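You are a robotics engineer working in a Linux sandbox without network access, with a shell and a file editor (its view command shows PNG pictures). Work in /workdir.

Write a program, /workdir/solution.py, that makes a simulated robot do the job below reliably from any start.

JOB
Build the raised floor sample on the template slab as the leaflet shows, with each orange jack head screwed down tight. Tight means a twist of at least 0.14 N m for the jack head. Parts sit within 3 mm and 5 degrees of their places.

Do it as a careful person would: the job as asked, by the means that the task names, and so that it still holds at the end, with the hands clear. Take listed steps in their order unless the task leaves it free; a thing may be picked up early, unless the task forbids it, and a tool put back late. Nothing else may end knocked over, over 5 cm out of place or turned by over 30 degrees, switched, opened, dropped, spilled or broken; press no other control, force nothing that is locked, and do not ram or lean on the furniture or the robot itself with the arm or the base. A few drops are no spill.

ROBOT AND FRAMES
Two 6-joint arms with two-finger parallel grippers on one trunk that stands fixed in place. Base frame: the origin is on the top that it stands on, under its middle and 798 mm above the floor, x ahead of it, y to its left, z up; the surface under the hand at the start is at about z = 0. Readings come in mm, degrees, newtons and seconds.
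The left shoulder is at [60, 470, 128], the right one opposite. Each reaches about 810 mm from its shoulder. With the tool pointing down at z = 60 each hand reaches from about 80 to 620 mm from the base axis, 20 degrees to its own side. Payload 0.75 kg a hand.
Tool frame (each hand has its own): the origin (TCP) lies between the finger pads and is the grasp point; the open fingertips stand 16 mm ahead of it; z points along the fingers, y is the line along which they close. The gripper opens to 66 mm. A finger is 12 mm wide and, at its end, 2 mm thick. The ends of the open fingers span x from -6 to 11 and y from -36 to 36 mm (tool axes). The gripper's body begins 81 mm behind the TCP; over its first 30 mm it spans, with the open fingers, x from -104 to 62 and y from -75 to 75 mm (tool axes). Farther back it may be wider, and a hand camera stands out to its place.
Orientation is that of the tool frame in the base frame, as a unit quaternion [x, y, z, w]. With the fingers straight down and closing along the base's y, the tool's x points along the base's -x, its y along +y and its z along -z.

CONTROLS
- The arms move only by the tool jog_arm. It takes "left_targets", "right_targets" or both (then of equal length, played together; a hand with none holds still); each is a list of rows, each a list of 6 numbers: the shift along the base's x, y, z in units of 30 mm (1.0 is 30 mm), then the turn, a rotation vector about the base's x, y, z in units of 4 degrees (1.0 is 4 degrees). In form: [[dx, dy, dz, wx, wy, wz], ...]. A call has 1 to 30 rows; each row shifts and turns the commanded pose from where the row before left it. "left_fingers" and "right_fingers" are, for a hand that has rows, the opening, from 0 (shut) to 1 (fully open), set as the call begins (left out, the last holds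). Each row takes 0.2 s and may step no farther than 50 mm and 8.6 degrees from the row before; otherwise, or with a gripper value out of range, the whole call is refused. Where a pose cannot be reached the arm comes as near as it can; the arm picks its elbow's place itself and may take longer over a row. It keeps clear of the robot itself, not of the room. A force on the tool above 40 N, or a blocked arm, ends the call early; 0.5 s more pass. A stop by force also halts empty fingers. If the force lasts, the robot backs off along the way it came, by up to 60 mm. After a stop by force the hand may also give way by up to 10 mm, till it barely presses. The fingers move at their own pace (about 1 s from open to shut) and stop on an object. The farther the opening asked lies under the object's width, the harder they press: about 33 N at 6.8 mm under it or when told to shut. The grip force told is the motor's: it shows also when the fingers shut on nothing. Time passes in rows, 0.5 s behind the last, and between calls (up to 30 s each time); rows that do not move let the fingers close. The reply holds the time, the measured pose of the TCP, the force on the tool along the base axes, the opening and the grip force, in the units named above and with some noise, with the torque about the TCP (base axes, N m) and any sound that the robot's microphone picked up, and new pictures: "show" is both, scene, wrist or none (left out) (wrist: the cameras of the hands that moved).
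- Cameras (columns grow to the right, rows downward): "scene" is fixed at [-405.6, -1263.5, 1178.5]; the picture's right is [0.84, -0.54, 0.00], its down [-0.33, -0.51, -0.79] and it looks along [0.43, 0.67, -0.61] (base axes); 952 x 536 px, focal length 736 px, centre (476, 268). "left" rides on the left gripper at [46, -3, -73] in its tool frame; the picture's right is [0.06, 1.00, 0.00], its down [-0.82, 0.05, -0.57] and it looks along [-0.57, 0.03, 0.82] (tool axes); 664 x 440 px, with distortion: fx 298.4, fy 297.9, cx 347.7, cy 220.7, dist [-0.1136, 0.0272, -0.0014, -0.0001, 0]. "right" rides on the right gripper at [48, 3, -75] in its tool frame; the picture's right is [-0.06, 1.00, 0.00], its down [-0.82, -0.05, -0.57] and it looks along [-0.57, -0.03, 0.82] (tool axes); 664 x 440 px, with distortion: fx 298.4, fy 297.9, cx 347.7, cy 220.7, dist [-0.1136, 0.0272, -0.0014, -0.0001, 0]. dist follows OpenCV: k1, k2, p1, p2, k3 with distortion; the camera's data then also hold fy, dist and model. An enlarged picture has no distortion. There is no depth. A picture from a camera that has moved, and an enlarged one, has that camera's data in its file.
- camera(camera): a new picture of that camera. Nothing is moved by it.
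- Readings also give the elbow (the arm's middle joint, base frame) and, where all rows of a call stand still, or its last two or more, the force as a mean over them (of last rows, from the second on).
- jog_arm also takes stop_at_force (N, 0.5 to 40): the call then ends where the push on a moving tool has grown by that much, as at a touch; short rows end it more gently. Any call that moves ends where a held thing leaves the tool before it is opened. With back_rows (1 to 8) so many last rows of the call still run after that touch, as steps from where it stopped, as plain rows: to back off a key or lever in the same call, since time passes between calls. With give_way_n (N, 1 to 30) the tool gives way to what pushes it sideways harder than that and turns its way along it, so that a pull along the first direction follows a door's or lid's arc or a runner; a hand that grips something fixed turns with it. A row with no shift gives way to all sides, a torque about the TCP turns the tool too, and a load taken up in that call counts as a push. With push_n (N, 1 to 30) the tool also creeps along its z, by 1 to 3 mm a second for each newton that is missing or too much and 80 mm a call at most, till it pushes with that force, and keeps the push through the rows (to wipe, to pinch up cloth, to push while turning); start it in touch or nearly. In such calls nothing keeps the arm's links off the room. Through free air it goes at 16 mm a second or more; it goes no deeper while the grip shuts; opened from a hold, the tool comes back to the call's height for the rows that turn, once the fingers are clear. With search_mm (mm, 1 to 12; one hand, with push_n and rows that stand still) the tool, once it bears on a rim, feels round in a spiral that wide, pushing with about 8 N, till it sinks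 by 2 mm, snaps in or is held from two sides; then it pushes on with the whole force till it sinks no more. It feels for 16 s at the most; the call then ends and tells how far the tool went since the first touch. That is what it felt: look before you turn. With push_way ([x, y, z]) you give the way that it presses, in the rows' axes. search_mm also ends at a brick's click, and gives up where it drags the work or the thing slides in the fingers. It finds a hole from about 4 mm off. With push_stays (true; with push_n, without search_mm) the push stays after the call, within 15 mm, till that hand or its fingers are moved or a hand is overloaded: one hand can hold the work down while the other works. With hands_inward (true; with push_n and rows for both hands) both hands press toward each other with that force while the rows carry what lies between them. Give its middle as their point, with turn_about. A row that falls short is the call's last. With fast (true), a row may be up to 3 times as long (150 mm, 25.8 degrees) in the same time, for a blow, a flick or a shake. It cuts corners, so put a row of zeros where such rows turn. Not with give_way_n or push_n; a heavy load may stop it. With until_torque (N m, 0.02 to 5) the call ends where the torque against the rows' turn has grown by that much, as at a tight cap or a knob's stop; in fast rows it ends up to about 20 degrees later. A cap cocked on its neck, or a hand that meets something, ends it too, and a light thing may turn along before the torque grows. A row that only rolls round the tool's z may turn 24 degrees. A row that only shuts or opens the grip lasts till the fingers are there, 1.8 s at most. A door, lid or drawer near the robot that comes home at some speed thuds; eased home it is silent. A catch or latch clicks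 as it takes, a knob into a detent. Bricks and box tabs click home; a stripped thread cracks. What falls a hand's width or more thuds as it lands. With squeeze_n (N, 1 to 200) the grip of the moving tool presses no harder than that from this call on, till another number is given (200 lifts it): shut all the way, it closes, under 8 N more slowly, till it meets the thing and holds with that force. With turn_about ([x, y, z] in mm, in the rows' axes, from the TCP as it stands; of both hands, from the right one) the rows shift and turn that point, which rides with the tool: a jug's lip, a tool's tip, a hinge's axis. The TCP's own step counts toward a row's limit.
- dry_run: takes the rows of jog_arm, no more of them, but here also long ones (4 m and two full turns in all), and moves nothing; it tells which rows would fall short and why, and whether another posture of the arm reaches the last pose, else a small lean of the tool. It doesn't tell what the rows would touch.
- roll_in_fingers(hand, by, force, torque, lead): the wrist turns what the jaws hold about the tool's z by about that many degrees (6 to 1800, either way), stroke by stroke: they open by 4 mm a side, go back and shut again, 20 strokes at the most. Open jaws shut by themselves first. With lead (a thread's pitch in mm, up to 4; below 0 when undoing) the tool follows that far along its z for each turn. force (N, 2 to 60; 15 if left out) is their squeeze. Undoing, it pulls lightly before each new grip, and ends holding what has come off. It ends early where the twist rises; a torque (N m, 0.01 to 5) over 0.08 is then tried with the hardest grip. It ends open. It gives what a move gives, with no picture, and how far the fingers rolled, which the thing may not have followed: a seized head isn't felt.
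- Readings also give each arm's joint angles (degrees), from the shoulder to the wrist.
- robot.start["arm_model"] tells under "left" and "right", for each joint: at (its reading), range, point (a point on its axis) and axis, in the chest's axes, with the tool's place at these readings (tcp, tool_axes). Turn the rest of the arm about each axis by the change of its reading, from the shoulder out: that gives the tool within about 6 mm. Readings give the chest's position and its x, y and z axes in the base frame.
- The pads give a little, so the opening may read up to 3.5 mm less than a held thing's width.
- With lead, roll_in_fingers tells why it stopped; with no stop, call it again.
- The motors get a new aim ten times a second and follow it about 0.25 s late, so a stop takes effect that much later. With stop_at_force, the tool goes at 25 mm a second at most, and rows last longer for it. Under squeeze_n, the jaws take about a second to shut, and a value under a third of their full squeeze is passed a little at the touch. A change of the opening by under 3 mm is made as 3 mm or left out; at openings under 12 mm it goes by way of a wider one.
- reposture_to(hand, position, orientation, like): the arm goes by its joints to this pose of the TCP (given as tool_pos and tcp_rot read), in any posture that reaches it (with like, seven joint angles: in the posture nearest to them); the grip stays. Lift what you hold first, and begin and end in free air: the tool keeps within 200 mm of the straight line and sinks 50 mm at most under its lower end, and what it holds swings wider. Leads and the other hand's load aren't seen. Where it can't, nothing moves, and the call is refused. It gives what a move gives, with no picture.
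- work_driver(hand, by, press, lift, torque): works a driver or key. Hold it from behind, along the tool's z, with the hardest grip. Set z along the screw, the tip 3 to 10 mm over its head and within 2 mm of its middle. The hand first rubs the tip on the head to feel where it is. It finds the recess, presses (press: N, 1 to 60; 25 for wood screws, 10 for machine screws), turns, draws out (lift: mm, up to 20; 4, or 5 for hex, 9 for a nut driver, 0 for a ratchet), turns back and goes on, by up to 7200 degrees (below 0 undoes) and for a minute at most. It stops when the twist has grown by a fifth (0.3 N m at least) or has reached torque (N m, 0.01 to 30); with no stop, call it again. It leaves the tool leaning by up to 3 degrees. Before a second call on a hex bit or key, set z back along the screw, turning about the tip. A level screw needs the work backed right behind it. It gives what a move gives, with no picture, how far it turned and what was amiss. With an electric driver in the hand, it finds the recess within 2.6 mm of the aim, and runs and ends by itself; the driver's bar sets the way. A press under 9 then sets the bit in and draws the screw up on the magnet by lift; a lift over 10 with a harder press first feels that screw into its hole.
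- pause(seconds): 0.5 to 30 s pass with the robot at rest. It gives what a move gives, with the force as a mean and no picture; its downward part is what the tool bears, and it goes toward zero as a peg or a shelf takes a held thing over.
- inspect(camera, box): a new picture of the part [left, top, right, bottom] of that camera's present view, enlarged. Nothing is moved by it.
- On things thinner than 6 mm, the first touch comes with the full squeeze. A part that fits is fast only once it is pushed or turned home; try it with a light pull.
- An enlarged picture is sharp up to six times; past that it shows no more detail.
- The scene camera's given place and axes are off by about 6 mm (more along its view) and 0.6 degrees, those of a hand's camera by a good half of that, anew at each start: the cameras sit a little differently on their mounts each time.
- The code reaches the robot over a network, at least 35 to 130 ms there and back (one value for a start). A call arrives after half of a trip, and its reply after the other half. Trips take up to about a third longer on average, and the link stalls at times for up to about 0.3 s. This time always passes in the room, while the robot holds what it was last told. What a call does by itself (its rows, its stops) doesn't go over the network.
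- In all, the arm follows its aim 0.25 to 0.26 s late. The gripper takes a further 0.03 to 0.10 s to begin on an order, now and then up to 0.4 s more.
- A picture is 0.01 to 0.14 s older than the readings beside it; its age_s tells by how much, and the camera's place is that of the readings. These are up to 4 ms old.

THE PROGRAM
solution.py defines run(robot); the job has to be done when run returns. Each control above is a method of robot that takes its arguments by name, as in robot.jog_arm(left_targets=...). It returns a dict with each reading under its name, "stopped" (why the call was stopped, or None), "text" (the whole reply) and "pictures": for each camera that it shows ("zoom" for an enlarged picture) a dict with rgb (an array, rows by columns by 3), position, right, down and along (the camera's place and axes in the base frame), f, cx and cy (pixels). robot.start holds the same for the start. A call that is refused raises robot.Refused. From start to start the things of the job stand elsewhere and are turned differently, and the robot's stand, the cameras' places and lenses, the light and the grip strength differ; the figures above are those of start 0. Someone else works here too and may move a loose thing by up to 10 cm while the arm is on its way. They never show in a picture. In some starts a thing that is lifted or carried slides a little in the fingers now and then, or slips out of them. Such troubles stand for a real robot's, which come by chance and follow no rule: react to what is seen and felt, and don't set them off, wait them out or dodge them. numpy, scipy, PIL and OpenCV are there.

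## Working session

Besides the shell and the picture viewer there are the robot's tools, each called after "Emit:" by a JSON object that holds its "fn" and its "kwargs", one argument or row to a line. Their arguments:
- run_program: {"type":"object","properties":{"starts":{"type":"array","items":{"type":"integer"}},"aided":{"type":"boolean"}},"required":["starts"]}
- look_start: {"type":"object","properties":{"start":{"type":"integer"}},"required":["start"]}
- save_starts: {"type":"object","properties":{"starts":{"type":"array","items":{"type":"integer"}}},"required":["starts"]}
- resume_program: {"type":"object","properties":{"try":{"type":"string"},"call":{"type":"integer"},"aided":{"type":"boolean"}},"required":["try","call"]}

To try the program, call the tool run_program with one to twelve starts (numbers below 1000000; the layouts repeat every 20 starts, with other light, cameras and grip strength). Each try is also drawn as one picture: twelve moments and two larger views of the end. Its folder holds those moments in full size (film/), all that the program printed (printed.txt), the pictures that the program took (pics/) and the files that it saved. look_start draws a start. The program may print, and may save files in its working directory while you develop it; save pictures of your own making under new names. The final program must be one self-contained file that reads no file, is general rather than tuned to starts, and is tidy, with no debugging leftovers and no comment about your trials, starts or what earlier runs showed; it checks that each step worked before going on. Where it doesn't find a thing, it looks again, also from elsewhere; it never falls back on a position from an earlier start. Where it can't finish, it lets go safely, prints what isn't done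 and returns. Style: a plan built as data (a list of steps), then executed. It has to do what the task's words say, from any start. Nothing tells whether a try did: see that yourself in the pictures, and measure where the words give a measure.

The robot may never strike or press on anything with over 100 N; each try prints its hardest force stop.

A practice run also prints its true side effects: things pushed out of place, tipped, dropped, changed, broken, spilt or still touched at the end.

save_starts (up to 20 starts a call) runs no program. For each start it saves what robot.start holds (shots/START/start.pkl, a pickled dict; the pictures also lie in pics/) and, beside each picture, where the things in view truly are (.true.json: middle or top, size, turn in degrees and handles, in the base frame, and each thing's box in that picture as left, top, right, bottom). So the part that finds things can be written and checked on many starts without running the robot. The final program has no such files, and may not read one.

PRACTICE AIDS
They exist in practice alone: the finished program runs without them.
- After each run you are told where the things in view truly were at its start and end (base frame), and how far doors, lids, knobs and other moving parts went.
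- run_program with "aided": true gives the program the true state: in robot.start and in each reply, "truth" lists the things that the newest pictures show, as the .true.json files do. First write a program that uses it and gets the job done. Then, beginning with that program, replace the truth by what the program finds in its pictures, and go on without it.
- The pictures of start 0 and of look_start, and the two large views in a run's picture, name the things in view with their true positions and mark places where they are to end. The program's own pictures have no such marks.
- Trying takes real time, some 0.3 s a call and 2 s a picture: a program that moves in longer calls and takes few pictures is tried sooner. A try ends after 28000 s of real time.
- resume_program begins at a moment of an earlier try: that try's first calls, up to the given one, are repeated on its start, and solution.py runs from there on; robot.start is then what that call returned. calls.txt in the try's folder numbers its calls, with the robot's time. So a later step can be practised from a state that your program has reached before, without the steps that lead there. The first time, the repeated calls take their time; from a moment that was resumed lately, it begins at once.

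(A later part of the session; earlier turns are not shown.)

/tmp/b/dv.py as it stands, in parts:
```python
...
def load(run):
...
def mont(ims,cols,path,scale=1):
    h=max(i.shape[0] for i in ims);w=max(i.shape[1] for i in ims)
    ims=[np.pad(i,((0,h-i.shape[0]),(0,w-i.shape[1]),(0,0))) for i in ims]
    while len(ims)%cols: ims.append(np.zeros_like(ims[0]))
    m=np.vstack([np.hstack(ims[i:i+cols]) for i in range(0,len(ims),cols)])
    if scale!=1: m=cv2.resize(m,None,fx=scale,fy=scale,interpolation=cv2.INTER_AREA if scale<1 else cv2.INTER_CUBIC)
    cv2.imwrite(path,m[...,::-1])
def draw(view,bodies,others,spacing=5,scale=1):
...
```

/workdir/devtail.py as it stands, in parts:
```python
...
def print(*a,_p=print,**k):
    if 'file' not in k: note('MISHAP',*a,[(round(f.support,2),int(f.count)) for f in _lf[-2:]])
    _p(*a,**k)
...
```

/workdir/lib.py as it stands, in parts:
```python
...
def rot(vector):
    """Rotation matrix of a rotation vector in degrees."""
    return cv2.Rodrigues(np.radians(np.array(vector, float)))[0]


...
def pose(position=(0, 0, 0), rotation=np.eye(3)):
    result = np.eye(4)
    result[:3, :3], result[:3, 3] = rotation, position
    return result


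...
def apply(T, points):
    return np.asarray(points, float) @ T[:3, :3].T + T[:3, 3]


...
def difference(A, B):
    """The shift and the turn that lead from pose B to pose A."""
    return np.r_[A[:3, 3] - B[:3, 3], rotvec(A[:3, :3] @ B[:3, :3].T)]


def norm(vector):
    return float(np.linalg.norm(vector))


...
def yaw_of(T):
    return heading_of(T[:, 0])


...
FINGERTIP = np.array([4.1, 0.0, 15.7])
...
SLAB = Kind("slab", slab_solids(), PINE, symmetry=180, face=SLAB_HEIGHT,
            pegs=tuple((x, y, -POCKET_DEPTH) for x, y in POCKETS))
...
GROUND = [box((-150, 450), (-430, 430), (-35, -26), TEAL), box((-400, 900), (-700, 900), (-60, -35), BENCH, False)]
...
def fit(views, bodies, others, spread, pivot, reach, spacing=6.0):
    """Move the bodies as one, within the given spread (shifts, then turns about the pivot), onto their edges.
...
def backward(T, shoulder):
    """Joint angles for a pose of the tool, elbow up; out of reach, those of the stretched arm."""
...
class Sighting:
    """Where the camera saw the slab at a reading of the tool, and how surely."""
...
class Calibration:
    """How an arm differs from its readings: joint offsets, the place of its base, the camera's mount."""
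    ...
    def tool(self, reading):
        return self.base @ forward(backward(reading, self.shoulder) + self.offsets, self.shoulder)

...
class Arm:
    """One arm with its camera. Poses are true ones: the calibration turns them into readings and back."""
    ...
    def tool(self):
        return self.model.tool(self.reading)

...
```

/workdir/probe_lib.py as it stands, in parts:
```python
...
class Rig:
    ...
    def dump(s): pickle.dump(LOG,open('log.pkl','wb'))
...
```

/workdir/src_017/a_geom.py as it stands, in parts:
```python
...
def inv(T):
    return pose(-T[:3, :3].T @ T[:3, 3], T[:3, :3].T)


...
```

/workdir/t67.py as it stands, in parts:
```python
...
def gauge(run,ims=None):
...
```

```bash
cd /workdir && cat t40.py | head -40; cat > t68.py <<'EOF'
import sys;from t67 import *
np.set_printoptions(suppress=True,precision=2,linewidth=200)
cal=Arm.calibrate
def keep(self,slab):
    def misfit(values):
        model = Calibration(values, self.shoulder, self.mount)
        terms = [s.weight @ difference(model.tool(s.reading) @ model.camera @ s.slab, slab) for s in self.sightings]
        if self.fingertips is not None:
            terms.append((apply(model.camera, self.fingertips) - FINGERTIP) / 0.4)
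        return np.concatenate([values / Calibration.SPREAD] + terms)
    best = lib.least_squares(misfit, self.model.values, method="lm")
    self.model = Calibration(best.x, self.shoulder, self.mount);self.best=best;self.slab=slab
Arm.calibrate=keep
b=gauge(sys.argv[1])
for a in b.arms:
    print(a.name,a.model.values, 'f',a.lens['f'])
    for s in a.sightings:
        d=difference(a.model.tool(s.reading) @ a.model.camera @ s.slab,a.slab)
        print('  ',d,round(norm(s.weight@d),1), backward(s.reading,a.shoulder).round(0))
    print('  tips',a.best.fun[-3:])
pickle.dump([(a.name,a.sightings,a.fingertips,a.mount,a.slab) for a in b.arms],open('g_%s.pkl'%sys.argv[1],'wb'))
EOF
python3 t68.py 019_start107; grep -n "cal\|slab\|fingers" runs/019_start107/notes.txt | head -30
```

```text
# offline detector test on the survey pictures of real runs
import sys,dv,pickle,json,glob,time,numpy as np
import lib; from lib import *
np.set_printoptions(suppress=True,precision=2,linewidth=220)
K={'jack foot':FOOT,'jack head':HEAD,'pine batten':BATTEN,'drilled floorboard':BOARD}
def setup(run,step=1):
    L,P=dv.load(run);S=pickle.load(open(run+'/snaps.pkl','rb'));s=S[step]
    class R: pass
    r=R();r.start=dict(L[0][3]);r.start['pictures']={h:dv.pic(f'{run}/pics/000_{h}.png') for h in('left','right')}
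    arms={}
    for h,(v,m,aim,g,lens) in zip(('right','left'),s['arms']):
        a=Arm(r,h);a.mount=m;a.model=Calibration(v,a.shoulder,m);a.gains=g;arms[h]=a
    site=Site(s['ground']);site.slab.T=s['slab'];site.parts=[Part(LAYERS[p[0]],p[1],place=p[3] if len(p)>3 else p[2]) for p in s['parts']]
    return L,P,S,arms,site
def view(arms,p):
    a=arms[p['cam']];a.take(p['read']);return a.view_of(p)
def truth(run,site):
    n=int(run.split('start')[1])%20
    t=json.load(open('shots/%d/pics/000_scene.true.json'%n));t=t if isinstance(t,list) else t['things']
    c=[e for e in t if e['name']=='template slab'][0]['centre'];M=site.slab.T@inv(flat(c[0],c[1],35))
    return [(K[e['name']],apply(M,e['centre']),e['tilt']) for e in t if e['name'] in K]
if __name__=='__main__':
  kinds=[k for k in LAYERS if k.name[-4:] in sys.argv[1].split(',')];alls=[];fp=[]
  for run in sorted(glob.glob('runs/018_*')):
    L,P,S,arms,site=setup(run);T=truth(run,site);c0=S[1]['call']
    ps=[p for p in P if p['n']>c0][:8]
    for k in kinds:
        tr=[t for t in T if t[0] is k];tab=np.zeros((len(tr),8));false=[]
        for j,p in enumerate(ps):
            v=view(arms,p)
            for f in site.search(v,k,v.eye+60*v.T[:3,2],380,4):
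                d=[norm((f.middle-t[1])[:2]) for t in tr];i=int(np.argmin(d))
                if d[i]<28: tab[i,j]=max(tab[i,j],f.score*(1 if abs(tilt_of(f.T)-tr[i][2])<25 or k is FOOT and tr[i][2]>30 else .999))
                elif f.score>.5: false.append(round(f.score,2))
        srt=-np.sort(-tab,axis=1)[:,:3];alls+=list(srt);fp+=false
        print(run[-2:],k.name[-4:],' | '.join('%s%s'%(' '.join('%2d'%(100*x) for x in r),'T' if t[2]>30 else 'B' if t[1][2]<k.middle[2]+6 else ' ') for r,t in zip(srt,tr)),'false',false,flush=True)
  alls=np.array(alls);print('mean',alls.mean(0),'min',alls.min(0),'fp',len(fp))
right [ 0.    0.11 -0.33  1.56 -1.42 -1.7   0.16  0.06 -0.07 -0.04  0.1   0.    2.35 -0.46  1.1   0.13  0.09  0.01] f 298.4
   [ 0.24  0.03 -0.55 -0.24  0.13 -0.09] 0.9 [ 30.   1.  69.   0. 112. -60.]
   [-0.16 -0.08  0.17 -0.04  0.03  0.05] 0.9 [ 50.  17.  82.   4.  78. -42.]
   [-0.07  0.06 -0.51  0.82 -0.77  0.29] 2.8 [55. 16. 84. -7. 76. 43.]
   [ 0.16 -0.08  0.23 -0.15  0.09  0.05] 1.5 [ 50.  20.  77.   6.  87. -99.]
   [-0.13  0.63 -1.5  -0.   -0.91  0.03] 2.0 [56.  6. 86. -1. 91.  8.]
   [ 0.88  0.29 -0.69  0.01 -0.36 -0.19] 1.9 [ 69.  -0. 113. -14.  52.  37.]
   [ 0.31  0.34 -0.19  0.09  0.25 -0.1 ] 1.8 [ 41.  23.  76.   8.  80. -70.]
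  tips [-1.11 -0.04 -0.03]
left [ 0.01 -1.56  0.41 -1.02  0.58  3.93 -1.68 -1.5   4.69  1.46  0.79  1.06  2.53  2.4  -0.77  0.42 -0.47 -0.33] f 298.4
   [-0.43  1.34  1.67 -2.3  -0.4   0.28] 7.4 [-27.  -3.  74.  -0. 110.  63.]
   [-0.7   0.85  1.34 -0.29  0.47 -0.24] 5.8 [-44.   5. 100.  -8.  67.  44.]
   [ 1.29 -0.92 -0.35  2.05  0.19  1.27] 10.3 [-52.   8.  95.   5.  70. -41.]
   [ 0.22 -1.55 -2.18  1.26 -0.14  0.07] 6.2 [-46.  15.  84.  -7.  84. 103.]
   [ 0.04  0.96 -0.86  0.65  0.35  0.1 ] 5.4 [-54.  -0.  95.   1.  86.  -7.]
   [-1.59 -1.06  0.44 -0.79  0.34 -1.27] 7.0 [-67.  -7. 120.  12.  48. -36.]
   [ 1.03  0.58  0.44  0.03 -0.64  0.57] 4.8 [-37.  18.  84.  -9.  75.  72.]
  tips [-3.58  0.29  0.01]
1:[0 t0 w0] STEP 0 gauge slab
2:[4 t5 w15]   slab right 0.65 76
3:[7 t11 w26]   slab right 0.66 169
4:[10 t16 w36]   slab right 0.68 71
5:[13 t22 w47]   slab right 0.67 121
6:[16 t26 w56]   slab right 0.68 95
7:[19 t29 w64]   slab right 0.62 104
8:[22 t33 w73]   slab right 0.6 107
9:[22 t33 w73]   fingers [(0.63, -0.3, -2.5, -1.4), (0.76, -0.3, -2.4, -1.3), (0.64, -0.3, -2.5, -1.2), (0.5, -0.2, -2.5, -1.3), (0.47, -0.3, -2.4, -1.3), (0.6, -0.3, -2.5, -1.4)]
10:[26 t40 w96]   slab left 0.71 87
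11:[26 t40 w100]   slab left 0.74 75
12:[26 t40 w103]   slab left 0.36 19
13:[29 t48 w115]   slab left 0.65 158
14:[32 t53 w126]   slab left 0.66 75
15:[35 t59 w135]   slab left 0.59 77
16:[38 t64 w143]   slab left 0.7 112
17:[41 t66 w152]   slab left 0.6 111
18:[44 t70 w164]   slab left 0.62 113
19:[44 t70 w164]   fingers [(0.61, -0.7, -1.5, 1.7), (0.75, -0.7, -1.5, 1.7), (0.65, -0.7, -1.5, 1.8), (0.46, -0.7, -1.5, 1.7), (0.42, -0.7, -1.5, 1.7), (0.57, -0.7, -1.5, 1.7)]
20:[44 t70 w165] MISHAP the left camera didn't see the slab well enough [(0.42, 35), (0.57, 49)]
21:[49 t78 w189]   slab right 0.67 71
22:[52 t84 w203]   slab right 0.65 170
23:[55 t89 w217]   slab right 0.68 70
24:[58 t95 w231]   slab right 0.68 125
25:[61 t100 w243]   slab right 0.71 101
26:[64 t102 w251]   slab right 0.58 85
27:[67 t106 w264]   slab right 0.61 114
28:[67 t106 w265]   fingers [(0.6, -0.3, -2.5, -1.3), (0.72, -0.3, -2.4, -1.3), (0.63, -0.3, -2.5, -1.2), (0.49, -0.2, -2.5, -1.4), (0.47, -0.3, -2.4, -1.3), (0.6, -0.3, -2.5, -1.3)]
29:[71 t113 w295]   slab left 0.68 74
30:[71 t113 w299]   slab left 0.68 74
```

```bash
cd /workdir && grep -h " cal " runs/01[789]_*/notes.txt | awk '{$1="";$2="";$3="";print}' | sed 's/slab.*//' | cut -c1-140 | sort | head -80; cat dv.py
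```

```text
   cal left [ -0. 0. -0.5 1.9 -2.8 2.4 -11.6 -0.9 -0.4 -0. 0.3 -0.7 1.2 -0.3 -0.6 -0. -0.2 -0.1] n 7 
   cal left [ 0. -0. -0.4 -1.3 -1. -1.6 2.4 3.6 0.3 -0.2 0.4 0.4 -1.7 0.5 3. 0.2 0.1 0.1] n 7 
   cal left [ 0. -0. 0.1 -0.5 1.1 -8. 7.6 -1.1 1.4 0. 0.2 0.1 1.9 0.8 2.8 0.4 -0.1 -0.2] n 7 
   cal left [ 0. -0.2 0. -0.3 1.3 1.4 9.9 4. 0.8 0.1 0.3 0.4 -3.4 0.2 -1.4 0.2 0.1 0.2] n 6 
   cal left [ 0. -0.2 0.1 -4.4 -2.2 8.3 -18.9 4.6 0.6 0.3 -0.1 1.9 -1.6 0.2 -5.7 0.2 -0.1 0.1] n 7 
   cal left [ 0. -0.3 0.1 -0.3 1.3 1.5 8.6 2.8 0.1 0.1 0.2 0.6 -1.9 2.2 1.2 -0.2 0.3 0.3] n 7 
   cal left [ 0. -0.4 -0. -1.7 -1.2 1.2 -4.8 1.2 -0.6 0.3 0.2 1.1 -2.7 1.7 -1.8 -0.1 0.1 0.1] n 7 
   cal left [ 0. -0.4 0. -1.1 -1.2 -1.3 1.8 2.2 0.1 -0.2 0.6 0.5 1.8 -0.4 2.4 0.2 0. -0. ] n 7 
   cal left [ 0. -0.6 0.4 -0.2 1.3 1.7 11.2 3.7 -0.6 0.1 0.4 0.5 -1.5 -1.2 -2. 0.1 -0.1 -0. ] n 7 
   cal left [ 0. 0. -0.1 -3.7 0.9 0.5 12.1 5.7 0.2 0.1 -0.1 0.6 -1.3 -1.7 -3.7 -0.2 -0.2 -0.1] n 7 
   cal left [ 0. 0. 0.1 2. 0.3 -0.1 -12.1 2.6 0.2 0.2 -0. 0.5 3.5 -1.2 -0.7 -0.1 -0.1 -0.1] n 7 
   cal left [ 0. 0.1 -0.5 -1.3 0.9 4. -2. 2.1 0.2 -0. 0.3 1. 0.7 -1.2 -1.8 0.3 -0.2 -0.1] n 7 
   cal left [ 0. 0.2 -0.2 -1.8 -1.3 1.8 -6.2 3.1 0.9 0.1 -0. 1.1 -1.2 2.4 -4.9 -0.2 0.1 0.1] n 7 
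   cal left [ 0. 0.2 0. -2.4 -1.1 -1.6 -2.7 2.4 1.2 -0. -0.2 0.5 -2.7 -0. 0.1 -0. 0.1 0.1] n 7 
   cal left [ 0. 0.2 0.3 -3.4 -1.6 0.3 2.3 3.8 1. -0. -0.3 0.7 -5.5 0.6 -6.8 0.2 -0.2 -0. ] n 7 
   cal left [-0. -0. 0.1 -0.2 -0.9 3.1 23.4 -2.7 1.3 0. 0.1 -0.6 0.7 3.8 -0. 0. 0.1 0.1] n 7 
   cal left [-0. -0. 0.2 -0.9 0.9 -1.5 6.2 -0.2 0.5 0. -0.1 -0.2 6.1 -0.6 -4.8 -0.1 0.1 -0.1] n 7 
   cal left [-0. -0. 0.5 -1.6 2.2 0.9 52.8 -2.9 0.4 0.1 -0.2 -2.3 1. -3.8 -2.4 0.1 0.1 0.1] n 7 
   cal left [-0. -0.1 0.1 1.3 0.3 2.3 25.3 -5.4 -1.2 -0.1 0.1 -1.6 -6.4 -4. 3.3 -0. 0. 0.2] n 7 
   cal left [-0. -0.2 0. -0.5 1.4 -8.6 14.1 3.3 -0.5 -0.1 0.3 -0.4 -2.2 1.9 -0. 0.2 -0.1 -0.1] n 7 
   cal left [-0. -0.3 -0.2 1.9 -3.1 3.2 -9.6 -0.3 0.4 0.2 0.3 -0.8 2.4 -1.8 5.6 0.1 -0.1 -0. ] n 7 
   cal left [-0. -0.4 0.2 -0.1 -0.9 2.6 22.9 -3.5 0. 0.1 0.2 -0.6 -3.9 2.5 -3.4 -0.1 0. 0.1] n 7 
   cal left [-0. 0. 0.2 -0.5 0.2 2.7 16. -1.8 0.6 0.1 -0.1 -0.5 1.5 6.5 4.4 -0.1 0.1 0.1] n 7 
   cal left [-0. 0.1 -0.3 -0.4 -1. 1. 13.6 -4.4 -0.2 0.2 0. -1.2 4.6 0.6 -1.8 0.1 0.3 0.2] n 7 
   cal left [-0. 0.1 0.1 -1.8 0.1 1.6 14.7 1. 0.8 0.1 -0.1 -0.3 -3. -2.4 -2.6 -0. -0.2 -0. ] n 7 
   cal left [-0. 0.2 -0.1 -0.7 2.8 -1. 19.3 1.4 0.9 0. 0.1 -0.6 1.3 3.5 -3.8 -0.2 -0.1 -0.1] n 7 
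   cal left [-0. 0.2 -0.1 1.3 0.2 2.5 28.8 -0.4 0.1 -0. -0. -1.8 -0.5 0.8 1.7 0.1 0. 0.1] n 7 
   cal left [-0. 0.2 -0.4 1.2 0.4 1.8 29.2 -0.7 -0.3 0.1 -0.1 -2. -0. -1.3 -9.7 0. 0.2 0.2] n 7 
   cal left [-0. 0.2 -0.8 -4.2 -0.3 -1.9 27.3 1.4 -0.5 -0. 0.2 -1.2 0.3 -0.8 7.2 -0.4 0.1 0.1] n 7 
   cal left [-0. 0.3 -1.1 -4.2 -0.1 -1.8 24.9 -0.3 -2.2 -0.1 0.1 -0.8 -2.5 -4.1 3. 0.4 0. 0. ] n 6 
   cal left [-0. 0.3 0. -1.7 2.4 0.7 50.7 -2.1 1. 0.2 -0.1 -2.2 -0.2 -1.2 2.3 0.1 0.1 0.1] n 7 
   cal left [-0. 0.4 -0.2 -0.6 0.3 2.3 18. 2.3 -0.1 0.1 -0.3 -0.9 -2.6 -0.5 6.4 0.3 0.1 0.2] n 7 
   cal left [-0. 0.4 -0.4 -0.4 -1. 1.5 15.8 -1.3 0.4 0.1 -0.1 -1.3 1.5 1.4 -3.3 0.1 0.2 0.1] n 7 
   cal left [-0. 0.4 0.1 -1.8 0. 1.8 12.7 0.2 1.8 -0. -0.2 -0.1 0.9 -1.1 -0.1 0.1 0. 0.1] n 7 
   cal right [ -0. 0.3 0.3 -7. 1.4 -3. -0.3 1.1 2.8 -0.6 -0.2 0. -1.1 -0.8 -10.9 -0.1 0.2 0.1] n 6 
   cal right [ 0. -0. -0.3 -1. 0. -1.1 0.4 0.3 0. -0.2 0.2 -0. -2.8 -3.8 -4.4 -0. -0.4 -0.3] n 7 
   cal right [ 0. -0. -0.3 -2.3 0.3 -1.7 0.3 0.4 -0. -0.3 0.2 -0. -3. -0.7 -5.2 0. -0.2 -0.1] n 7 
   cal right [ 0. -0. -0.4 0.5 -1.7 0.8 0.4 0.2 -0.4 -0.1 0.3 -0. 0.9 1.1 0.8 0. -0.1 -0.1] n 7 
   cal right [ 0. -0. -0.5 2.2 -2.5 -0.5 0.4 0.1 -0.7 -0. 0.3 -0. 2.8 0.4 0.2 0.3 -0.3 -0.3] n 7 
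   cal right [ 0. -0.1 -0.1 1.4 1.1 6.1 0.4 -0.2 -0.4 0.1 0.2 0. -0.9 -0.8 0.8 -0.4 -0.2 -0.1] n 7 
   cal right [ 0. -0.1 -0.2 -3.8 -1.4 -2.9 0.5 0.2 -0.4 -0.1 0.3 -0. 0.8 1.7 2.6 0.1 -0.3 -0.2] n 7 
   cal right [ 0. -0.2 -0.1 -2.1 1.1 -2.7 0.4 0.5 0.2 -0.3 0.3 -0. 2. -2.5 -1. 0.5 0.2 0.1] n 7 
   cal right [ 0. -0.2 -0.4 1.6 -1.4 2.4 1. -0.3 0.3 0.2 0.6 0. -1.9 -1.1 0.5 0.1 -0.2 -0.1] n 7 
   cal right [ 0. -0.2 0. -2.5 -0.4 5. 0.7 0.1 0.6 -0.1 0.4 -0. 1.7 -2.5 2.4 -0.1 -0.1 -0. ] n 7 
   cal right [ 0. -0.3 -0.1 4.1 -1.9 1.6 0.3 -0.2 -1.3 0.2 0.2 0. -2.4 -3.1 5.8 -0.1 -0.2 -0. ] n 7 
   cal right [ 0. 0. -0.1 -2.3 0. -2.1 0.4 0.2 1.4 -0.1 0.2 -0. 0.5 1.1 5.1 -0.1 0. -0. ] n 7 
   cal right [ 0. 0.2 -0.5 -3.7 -1.4 -3.1 0.5 0.5 1.1 -0.3 0.3 -0. -0.9 -2.9 -3.1 -0. 0.1 0.1] n 5 
   cal right [ 0. 0.2 -0.9 -2.6 -2.4 0.8 0.8 0.1 0.2 -0. 0.5 -0. -0. -1.1 1.2 0.2 0.1 0.1] n 5 
   cal right [ 0. 0.2 0.1 -7.6 -0.3 2.1 -0.5 0.8 0.2 -0.5 -0.3 0. -2.3 1.4 7.6 0.1 -0. 0. ] n 7 
   cal right [ 0. 0.3 -0.4 -4.5 0.7 3.5 -0.3 1. -0.5 -0.7 -0.2 0. 0.3 -1.5 5.3 0.7 -0. 0. ] n 7 
   cal right [ 0. 0.3 0.1 -0.9 -0.6 -1.1 -0.5 0.4 0.6 -0.3 -0.3 0. -4.7 -1.5 -3.1 -0.3 0.1 0.1] n 7 
   cal right [ 0. 0.3 0.1 -7.5 -0.4 1.7 -0.5 0.9 0.6 -0.5 -0.3 0. -1.7 3.8 0.1 -0. 0.1 0.1] n 7 
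   cal right [ 0. 0.3 0.2 -4.7 0.4 3.3 -0.4 0.6 1.2 -0.3 -0.3 0. 4. 2.9 -0.9 -0.2 0.3 0.2] n 7 
   cal right [-0. -0. -0.4 1.5 -1.4 -1.7 0.4 0.1 -0.1 -0.1 0.2 -0. 1.2 -2.5 -6.6 0.1 0. -0. ] n 7 
   cal right [-0. -0. 0.5 -0.9 -0.7 -0.1 -0.2 0.2 1.5 -0.1 -0.1 0. 0.8 -0.8 4.3 0.2 0.1 0.1] n 7 
   cal right [-0. -0.2 -0.3 2. -2.6 -0.5 0.6 -0. 0. 0. 0.4 0. -1.5 1.2 -2.9 -0. 0.1 0.1] n 7 
   cal right [-0. -0.3 -0.7 -2.6 -2.5 0.9 1.1 0.2 -1.3 -0.2 0.7 -0. -4. -1.5 0.9 0.5 0.3 0.3] n 7 
   cal right [-0. -0.3 0.1 -3.8 -1.5 -2.8 0.6 0.2 -0.1 -0.1 0.4 -0. -2.3 -2. -1.9 0.1 0.1 0.1] n 7 
   cal right [-0. -0.3 0.3 -1.6 1.3 -2.2 0.2 0.3 0.6 -0.2 0.1 -0. 2.5 0.7 -0.7 0.2 -0.1 -0.1] n 7 
   cal right [-0. -0.4 -0.2 2. -2.7 -0.4 0.8 0. -0.3 -0. 0.5 -0. 3.5 0. -1.5 0.4 0.2 0.1] n 7 
   cal right [-0. 0. -0.3 -2.4 -0.2 5.2 0.4 0.2 0. -0.1 0.2 -0. -1.5 2.2 1.2 0.2 -0. 0.1] n 7 
   cal right [-0. 0.1 -0.3 0.5 -1.7 0.8 0.3 -0. 0.2 0. 0.2 -0. 3.2 -0.1 0.4 0.3 0.2 0.1] n 7 
   cal right [-0. 0.1 -0.9 -0.5 2. -0.6 0.3 0.2 -2.3 -0.2 0.2 -0. -1.6 -0.2 -2.9 0.2 0.2 0.2] n 7 
   cal right [-0. 0.2 -0.4 -0.1 0.8 -3.4 0.1 -0.3 -0.7 0.2 0.1 -0. 0. 0.8 3.3 -0.1 0.2 0.1] n 6 
   cal right [-0. 0.3 -0.4 -0.7 -0.1 0.2 -0.2 0.3 -1. -0.2 -0.1 -0. -4.1 1.5 -0.3 0. -0.2 -0.1] n 7 
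   cal right [-0. 0.3 -0.7 1.5 -1.2 2.8 0.8 -0.8 -0.1 0.5 0.5 0. 1.7 -0.5 2.4 -0.1 0.1 0.1] n 6 
   cal right [-0. 0.3 -1.1 -0.5 2.1 -0.2 0.4 0.3 -1.6 -0.2 0.3 -0. -1.9 -0.7 -5.5 0. -0. 0. ] n 7 
   cal right [-0. 0.6 0. -6.9 1.6 -2.7 -0.6 0.8 2. -0.5 -0.4 0. -0. -4.4 -4.6 0.3 -0.3 -0.2] n 7 
import cv2,numpy as np,pickle,glob,json
def load(run):
    L=pickle.load(open(run+'/log.pkl','rb'))
    fs=sorted(f for f in glob.glob(run+'/pics/*.png') if not f.split('/')[-1].startswith('000'))
    js=[json.load(open(f[:-4]+'.json')) for f in fs]
    out=[];last=None;used=set()
    for n,name,k,r,pics in L:
        if 'left_tool_pos' in r: last=r
        for c,p in pics.items():
            for i,(f,j) in enumerate(zip(fs,js)):
                if i not in used and f.endswith(c+'.png') and np.allclose(j['position'],p['position']) and abs(j['cx']-p['cx'])<.01 and abs(j.get('age_s',0)-p.get('age_s',0))<1e-6:
                    used.add(i);p=dict(p);p['rgb']=cv2.imread(f)[...,::-1].copy();p['n']=n;p['cam']=k.get('camera',c);p['read']=last;p['file']=f;out.append(p);break
    return L,out
def mont(ims,cols,path,scale=1):
    h=max(i.shape[0] for i in ims);w=max(i.shape[1] for i in ims)
    ims=[np.pad(i,((0,h-i.shape[0]),(0,w-i.shape[1]),(0,0))) for i in ims]
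    while len(ims)%cols: ims.append(np.zeros_like(ims[0]))
    m=np.vstack([np.hstack(ims[i:i+cols]) for i in range(0,len(ims),cols)])
    if scale!=1: m=cv2.resize(m,None,fx=scale,fy=scale,interpolation=cv2.INTER_AREA if scale<1 else cv2.INTER_CUBIC)
    cv2.imwrite(path,m[...,::-1])
def draw(view,bodies,others,spacing=5,scale=1):
    import lib
    im=np.clip(view.image,0,255).astype(np.uint8).copy()
    if scale!=1: im=cv2.resize(im,None,fx=scale,fy=scale,interpolation=cv2.INTER_CUBIC)
    e=lib.find_edges(view,bodies,others,4,spacing)
    if e is None: return im
    way,trust,_=lib.edge_terms(e,np.eye(4),np.zeros(3),1.3)
    for p,t,c in zip(e.start,trust,e.worth<.5):
        q=((p+.5)*scale-.5)*16
        cv2.circle(im,(int(q[0]),int(q[1])),20,((0,255,255) if c else (0,255,0)) if t>.4 else ((255,0,255) if c else (255,0,0)),-1,cv2.LINE_AA,4)
    return im
def tool(r,h):
    import lib
    return lib.pose(r[h+'_tool_pos'],lib.Rotation.from_quat(r[h+'_tcp_rot']).as_matrix())
def pic(f):
    p={k:np.array(v) if isinstance(v,list) else v for k,v in json.load(open(f[:-4]+'.json')).items()};p['rgb']=cv2.imread(f)[...,::-1].copy();return p
def tune(make,par,groups,steps=(.6,.3,.15,.07),width=1.2,fixed={}):
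    """groups: list of dict(views,T,others,spread,pivot); coordinate descent on the shape's sizes"""
    import lib
    def score(par,keep=False):
        S=make(**par,**fixed);tot=0
        for g in groups:
            sc=max(v.f/lib.norm(v.eye-g['T'][:3,3]) for v in g['views'])
            f=lib.fit(g['views'],[(S,g['T'])],g['others'],g['spread'],g['T'][:3,3],4/sc,spacing=5)
            T=f.M@g['T']
            if keep: g['T']=T
            for v in g['views']:
                e=lib.find_edges(v,[(S,T)],g['others'],4,3)
                if e: tot+=(e.merits*np.exp(-.5*(e.offsets/width)**2)).max(1).mean()
        return tot
    for st in steps:
        score(par,True);best=score(par)
        for rep in range(2):
          for k in par:
            for sg in(1,-1):
                moved=False
                while True:
                    q=dict(par);q[k]=round(par[k]+sg*st,3);s=score(q)
                    if s>best: best,par,moved=s,q,True
                    else: break
                if moved: break
        print(st,round(best,3),par,flush=True)
    score(par,True)
    return par
```

```bash
cd /workdir && cat > t69.py <<'EOF'
import sys;from t67 import *
np.set_printoptions(suppress=True,precision=2,linewidth=200)
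G=pickle.load(open('g_%s.pkl'%sys.argv[1],'rb'))
for name,S,tips,mount,slab in G:
    sh=np.array([60.,470.*(1 if name=='left' else -1),128.])
    for free in ([3],[4],[5],[3,4,5],[0,1,2]):
        n=len(S);k=len(free)
        def misfit(x):
            terms=[x[:18]/Calibration.SPREAD,x[18:]/1.5]
            for i,s in enumerate(S):
                v=x[:18].copy();v[free]+=x[18+k*i:18+k*i+k];m=Calibration(v,sh,mount)
                terms.append(s.weight@difference(m.tool(s.reading)@m.camera@s.slab,slab))
            terms.append((apply(m.camera,tips)-FINGERTIP)/.4)
            return np.concatenate(terms)
        r=lib.least_squares(misfit,np.zeros(18+n*k),method='lm')
        print(name,free,round(r.cost*2,1),np.linalg.norm(r.fun[18+n*k:-3].reshape(-1,6),axis=1).round(1),r.x[:6])
        if name=='left': print(r.x[18:].reshape(n,k).T)
    for s in S: print(np.sqrt(np.diag(np.linalg.inv(s.weight.T@s.weight))))
EOF
python3 t69.py 019_start107; cat runs/019_start107/pics/000_left.json; ls runs/019_start107/pics | head -30
```

```text
right [3] 24.0 [0.8 1.  2.8 1.4 1.9 1.8 1.8] [ 0.    0.07 -0.31  1.53 -1.46 -1.64]
right [4] 23.7 [0.8 0.8 2.7 1.4 2.  1.9 1.8] [ 0.    0.26 -0.48  1.66 -1.34 -1.63]
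right [5] 17.6 [0.7 0.6 2.3 1.4 1.7 1.6 1.1] [ 0.    0.22 -0.34  1.59 -1.51 -1.62]
right [3, 4, 5] 14.2 [0.6 0.4 2.2 1.  1.5 1.  1.2] [ 0.    0.29 -0.56  1.61 -1.51 -1.43]
right [0, 1, 2] 13.4 [0.5 1.  2.  0.7 1.2 1.4 1.2] [-0.01 -0.14 -0.04  1.75 -1.61 -2.23]
[0.5  1.24 1.4  0.53 0.69 0.28]
[0.28 0.24 0.33 0.14 0.24 0.11]
[0.64 0.31 0.65 0.42 0.38 0.19]
[0.26 0.26 0.32 0.2  0.25 0.1 ]
[0.54 0.51 1.08 0.25 0.54 0.21]
[0.57 0.45 0.59 0.2  0.29 0.21]
[0.33 0.39 0.49 0.19 0.25 0.15]
left [3] 321.8 [ 7.6  5.3 10.6  4.9  3.9  5.5  3.3] [ 0.01 -1.71  0.92 -0.6   1.03  4.05]
[[ 0.26  0.25 -0.41  0.57 -0.42 -0.69  0.35]]
left [4] 278.9 [7.4 4.5 9.2 4.6 2.7 7.1 4.2] [ 0.01 -1.87  0.87 -0.88  0.87  4.18]
[[-0.33 -0.09  0.31  0.41 -0.28  0.03  0.17]]
left [5] 318.9 [7.2 5.4 9.2 6.4 4.9 6.  3.6] [ 0.01 -1.42  0.43 -1.02  0.51  3.93]
[[-0.07 -0.12  0.85 -0.05  0.1  -0.62  0.45]]
left [3, 4, 5] 216.3 [8.1 3.4 7.3 4.5 2.6 4.4 3.3] [ 0.02 -1.69  1.06  0.17  0.64  4.71]
[[-0.36  0.07  0.37 -0.11  0.15  0.15 -0.24]
 [-0.98 -0.27  0.45  0.51 -0.14  0.78 -0.19]
 [ 0.61 -0.22  0.7   0.06  0.27 -1.1   0.35]]
left [0, 1, 2] 185.3 [5.6 3.6 8.6 2.8 2.8 5.2 2.8] [ 0.01  0.26 -0.74 -1.08  0.97  4.3 ]
[[-0.52  0.01  0.19  0.09  0.19  0.32 -0.24]
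 [ 2.12  0.25 -0.69 -0.68 -0.23 -0.13 -0.04]
 [-1.71 -0.38  0.43  0.37 -0.15  0.   -0.22]]
[0.51 1.26 1.4  0.41 0.74 0.3 ]
[0.29 0.27 0.35 0.13 0.25 0.13]
[0.7  0.4  0.58 0.35 0.36 0.23]
[0.33 0.33 0.5  0.44 0.32 0.18]
[0.47 0.43 0.82 0.23 0.42 0.18]
[0.53 0.41 0.55 0.19 0.28 0.2 ]
[0.42 0.36 0.48 0.17 0.24 0.16]
{"position": [310.5, 210.4, 302.4], "right": [-0.0564, 0.9984, 0.0104], "down": [0.8217, 0.0405, 0.5685], "along": [0.5672, 0.0407, -0.8226], "f": 298.4, "cx": 347.7, "cy": 220.7, "fy": 297.9, "dist": [-0.1136, 0.0272, -0.0014, -0.0001, 0], "model": "radial", "age_s": 0.026}000_left.json
000_left.png
000_right.json
000_right.png
000_scene.json
000_scene.png
004_zoom.json
004_zoom.png
005_zoom.json
005_zoom.png
008_zoom.json
008_zoom.png
009_zoom.json
009_zoom.png
011_zoom.json
011_zoom.png
013_zoom.json
013_zoom.png
016_zoom.json
016_zoom.png
017_zoom.json
017_zoom.png
019_zoom.json
019_zoom.png
020_zoom.json
020_zoom.png
023_zoom.json
023_zoom.png
024_zoom.json
024_zoom.png
```

```bash
cd /workdir && cat runs/019_start107/pics/031_zoom.json 2>/dev/null || cat runs/019_start107/pics/008_zoom.json; echo; cat runs/019_start100/pics/000_left.json; echo; cat runs/019_start105/pics/000_left.json; echo; cat > t70.py <<'EOF'
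import sys;from t67 import *
np.set_printoptions(suppress=True,precision=2,linewidth=200)
V=[];f=Arm.sight_slab
def ss(a,v,slab,o,d):
    s,found=f(a,v,slab,o,d);V.append((a.name,v,s,slab,o,found.support));return s,found
Arm.sight_slab=ss
cal=Arm.calibrate
def keep(self,slab):
    S=list(self.sightings);cal(self,slab);self.sightings=S;self.slab=slab
Arm.calibrate=keep
b=gauge(sys.argv[1])
out=[(a.name,[(v,s,slab,o) for n,v,s,slab,o,_ in V if any(s is t for t in a.sightings)],a.fingertips,a.mount,a.slab) for a in b.arms]
pickle.dump(out,open('gv_%s.pkl'%sys.argv[1],'wb'))
EOF
python3 t70.py 019_start107; cat > t71.py <<'EOF'
import sys,copy;from t67 import *
np.set_printoptions(suppress=True,precision=2,linewidth=200)
G=pickle.load(open('gv_%s.pkl'%sys.argv[1],'rb'))
def trial(g,k,dx,dy):
    name,VS,tips,mount,slab=g;sh=np.array([60.,470.*(1 if name=='left' else -1),128.]);S=[];sup=[]
    for v,s,sl,o in VS:
        v=copy.copy(v);v.f*=k;v.centre=v.centre+np.array([dx,dy]);v.T=sl@inv(s.slab)@pose(rotation=rot(np.degrees([dy/v.f,-dx/v.f,0])))
        for reach in(6,3):
            found=fit([v],[(SLAB.solids,sl)],o,np.repeat((20,5),3),sl[:3,3],reach);v.T=inv(found.M)@v.T
        S.append(Sighting(s.reading,inv(v.T)@sl,s.weight));sup.append(found.support)
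    def misfit(x):
        m=Calibration(x,sh,mount)
        return np.concatenate([x/Calibration.SPREAD]+[s.weight@difference(m.tool(s.reading)@m.camera@s.slab,slab) for s in S]+[(apply(m.camera,tips)-FINGERTIP)/.4])
    r=lib.least_squares(misfit,np.zeros(18),method='lm')
    print(name,k,dx,dy,round(2*r.cost,1),'sup',np.mean(sup).round(3),np.linalg.norm(r.fun[18:-3].reshape(-1,6),axis=1).round(1),r.x[[0,1,2,3,4,5,12,13,14]].round(1),flush=True)
if __name__=='__main__':
  for g in G[1:]:
    for k,dx,dy in[(1,0,0),(.98,0,0),(1.02,0,0),(1,6,0),(1,-6,0),(1,0,6),(1,0,-6)]: trial(g,k,dx,dy)
EOF
python3 t71.py 019_start107
```

```text
{"position": [343.9, 369.6, 408.5], "right": [0.9978, 0.0653, -0.0106], "down": [0.0596, -0.8178, 0.5723], "along": [0.0288, -0.5717, -0.82], "f": 262.8, "cx": 346.8, "cy": 219.4, "age_s": 0.018}
{"position": [235.7, 51.5, 338.2], "right": [-0.0535, 0.9985, 0.0163], "down": [0.8201, 0.0347, 0.5712], "along": [0.5697, 0.044, -0.8207], "f": 298.4, "cx": 347.7, "cy": 220.7, "fy": 297.9, "dist": [-0.1136, 0.0272, -0.0014, -0.0001, 0], "model": "radial", "age_s": 0.088}
{"position": [297.3, 72.3, 300.9], "right": [-0.0547, 0.9985, 0.0108], "down": [0.8232, 0.0389, 0.5664], "along": [0.5651, 0.0398, -0.8241], "f": 298.4, "cx": 347.7, "cy": 220.7, "fy": 297.9, "dist": [-0.1136, 0.0272, -0.0014, -0.0001, 0], "model": "radial", "age_s": 0.106}
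left 1 0 0 355.4 sup 0.646 [7.6 5.5 9.8 7.3 4.8 6.  4.7] [ 0.  -1.8  0.9 -0.9  0.3  4.2  3.1  2.  -1. ]
left 0.98 0 0 562.7 sup 0.641 [ 9.5  7.1 13.   8.4  5.   7.5  3.5] [ 0.  -2.2  0.7 -0.9  0.8  3.9  2.7  3.4  0.4]
left 1.02 0 0 331.1 sup 0.647 [6.8 5.6 8.5 6.7 6.3 5.5 6.4] [ 0.  -1.1  0.7 -1.   0.1  4.2  3.2  0.8 -2.3]
left 1 6 0 800.9 sup 0.598 [ 9.8 11.2 14.9  6.4  5.   7.2 12.1] [ 0.   0.1  0.2 -0.8 -0.1  2.7  4.2  4.5  0.3]
left 1 -6 0 583.7 sup 0.629 [ 7.3  6.1  8.  12.9  7.1  6.3  9.8] [ 0.  -2.8  3.3 -0.6 -0.7  6.3  0.7  3.5 -1.1]
left 1 0 6 5523.6 sup 0.477 [16.2 23.1 13.3 25.9 32.3 38.2 22.9] [  0.1 -10.6   9.6   0.5  -5.2   6.2   5.2   6.9  -0.9]
left 1 0 -6 1609.1 sup 0.628 [ 8.9 29.4 14.4  9.   8.3  6.8 13. ] [-0.   1.5 -5.  -1.8  3.7  2.2  3.6  3.9  0.2]
```

```bash
cd /workdir && sed -i 's|np.degrees(\[dy/v.f,-dx/v.f,0\])|np.degrees([-dy/v.f,dx/v.f,0])|' t71.py && python3 t71.py 019_start107 && python3 - <<'EOF'
import pickle,dv,numpy as np
from lib import *
G=pickle.load(open('gv_019_start107.pkl','rb'))
name,VS,tips,mount,slab=G[1]
ims=[]
for v,s,sl,o in [VS[i] for i in (0,2,3,5)]:
    v.T=sl@inv(s.slab);ims.append(dv.draw(v,[(SLAB.solids,sl)],o,scale=1.4))
dv.mont(ims,2,'v_a.png')
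EOF
```

```text
left 1 0 0 355.4 sup 0.646 [7.6 5.5 9.8 7.3 4.8 6.  4.7] [ 0.  -1.8  0.9 -0.9  0.3  4.2  3.1  2.  -1. ]
left 0.98 0 0 562.7 sup 0.641 [ 9.5  7.1 13.   8.4  5.   7.5  3.5] [ 0.  -2.2  0.7 -0.9  0.8  3.9  2.7  3.4  0.4]
left 1.02 0 0 331.1 sup 0.647 [6.8 5.6 8.5 6.7 6.3 5.5 6.4] [ 0.  -1.1  0.7 -1.   0.1  4.2  3.2  0.8 -2.3]
left 1 6 0 453.2 sup 0.641 [ 9.3  6.1 10.   6.6  2.8  6.6  6.2] [ 0.  -1.5 -0.4 -1.   0.8  3.1  4.   2.  -0.7]
left 1 -6 0 481.0 sup 0.641 [ 8.   7.1  9.6 10.3  5.3  5.4  6.8] [ 0.  -2.1  1.5 -0.9  0.2  5.2  1.7  1.7 -1.4]
left 1 0 6 421.9 sup 0.645 [ 8.2  5.7 10.5  7.7  4.8  6.8  4.1] [ 0.  -2.   1.1 -1.   0.2  4.   2.6  1.  -0.8]
left 1 0 -6 397.5 sup 0.641 [8.6 6.4 9.7 6.8 3.8 7.3 6.5] [ 0.  -1.5 -0.2 -1.   0.9  4.   2.9  2.9 -1.1]
```

View /workdir/v_a.png

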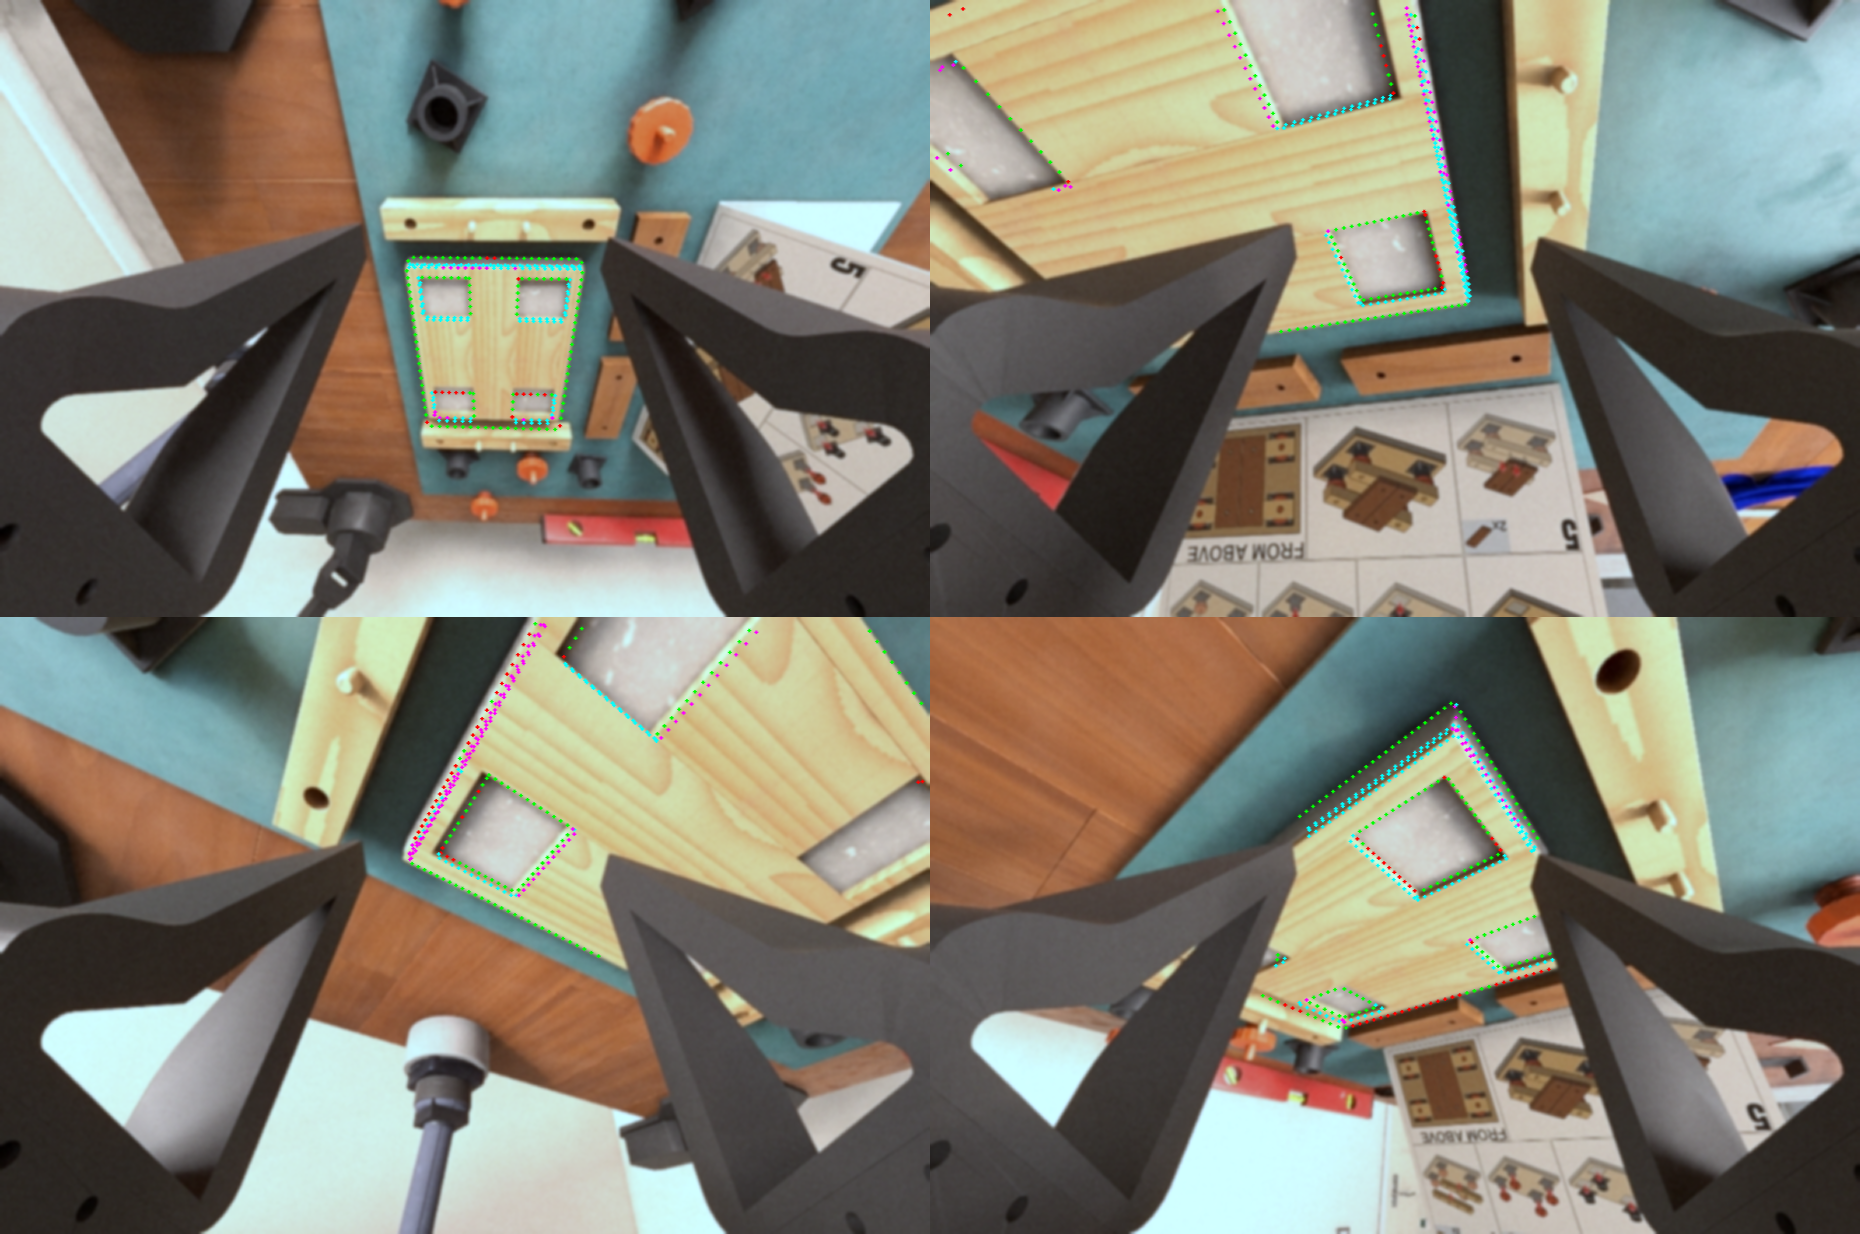

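```bash
cd /workdir && ls -d runs/01[78]_* | tr '\n' ' '; cat > t72.py <<'EOF'
import pickle,dv,numpy as np,glob,lib
from lib import *
np.set_printoptions(suppress=True,precision=2,linewidth=200)
G=pickle.load(open('gv_019_start107.pkl','rb'))
r=[r for r in glob.glob('runs/01[678]_*') if int(r.split('start')[1])%20==7][-1];print(r)
S=pickle.load(open(r+'/snaps.pkl','rb'))[1];v0=S['arms'][1][0];print(v0,S['slab'][:3,3],yaw_of(S['slab']))
name,VS,tips,mount,slab=G[1];sh=np.array([60,470,128.]);print(slab[:3,3],yaw_of(slab))
def misfit(x):
    m=Calibration(np.r_[v0[:12],x],sh,mount)
    return np.concatenate([s.weight@difference(m.tool(s.reading)@m.camera@s.slab,S['slab']) for v,s,sl,o in VS]+[(apply(m.camera,tips)-FINGERTIP)/.4])
x=lib.least_squares(misfit,np.zeros(6),loss='soft_l1').x;m=Calibration(np.r_[v0[:12],x],sh,mount);print(x)
ims=[]
for v,s,sl,o in VS:
    print(difference(m.tool(s.reading)@m.camera@s.slab,S['slab']))
    v.T=m.tool(s.reading)@m.camera;o=[(GROUND,S['slab'])]
    f=fit([v],[(SLAB.solids,S['slab'])],o,[2,2,2,.1,.1,.1],S['slab'][:3,3],3);print('   ',f.support,difference(f.M@S['slab'],S['slab']))
    ims.append(dv.draw(v,[(SLAB.solids,f.M@S['slab'])],o,scale=1.4))
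dv.mont([ims[i] for i in(0,2,3,5)],2,'v_a.png')
EOF
python3 t72.py
```

```text
runs/017_start61 runs/017_start62 runs/017_start64 runs/017_start65 runs/017_start66 runs/017_start68 runs/017_start69 runs/017_start70 runs/017_start72 runs/017_start74 runs/017_start77 runs/017_start78 runs/018_start60 runs/018_start63 runs/018_start67 runs/018_start71 runs/018_start73 runs/018_start75 runs/018_start76 runs/018_start79 runs/018_start86 runs/018_start92 runs/018_start97 runs/018_start98 runs/016_start47Traceback (most recent call last):
  File "/workdir/t72.py", line 6, in <module>
    S=pickle.load(open(r+'/snaps.pkl','rb'))[1];v0=S['arms'][1][0];print(v0,S['slab'][:3,3],yaw_of(S['slab']))
      ~~~~~~~~~~~~~~~~~~~~~~~~~~~~~~~~~~~~~~^^^
KeyError: 1
```

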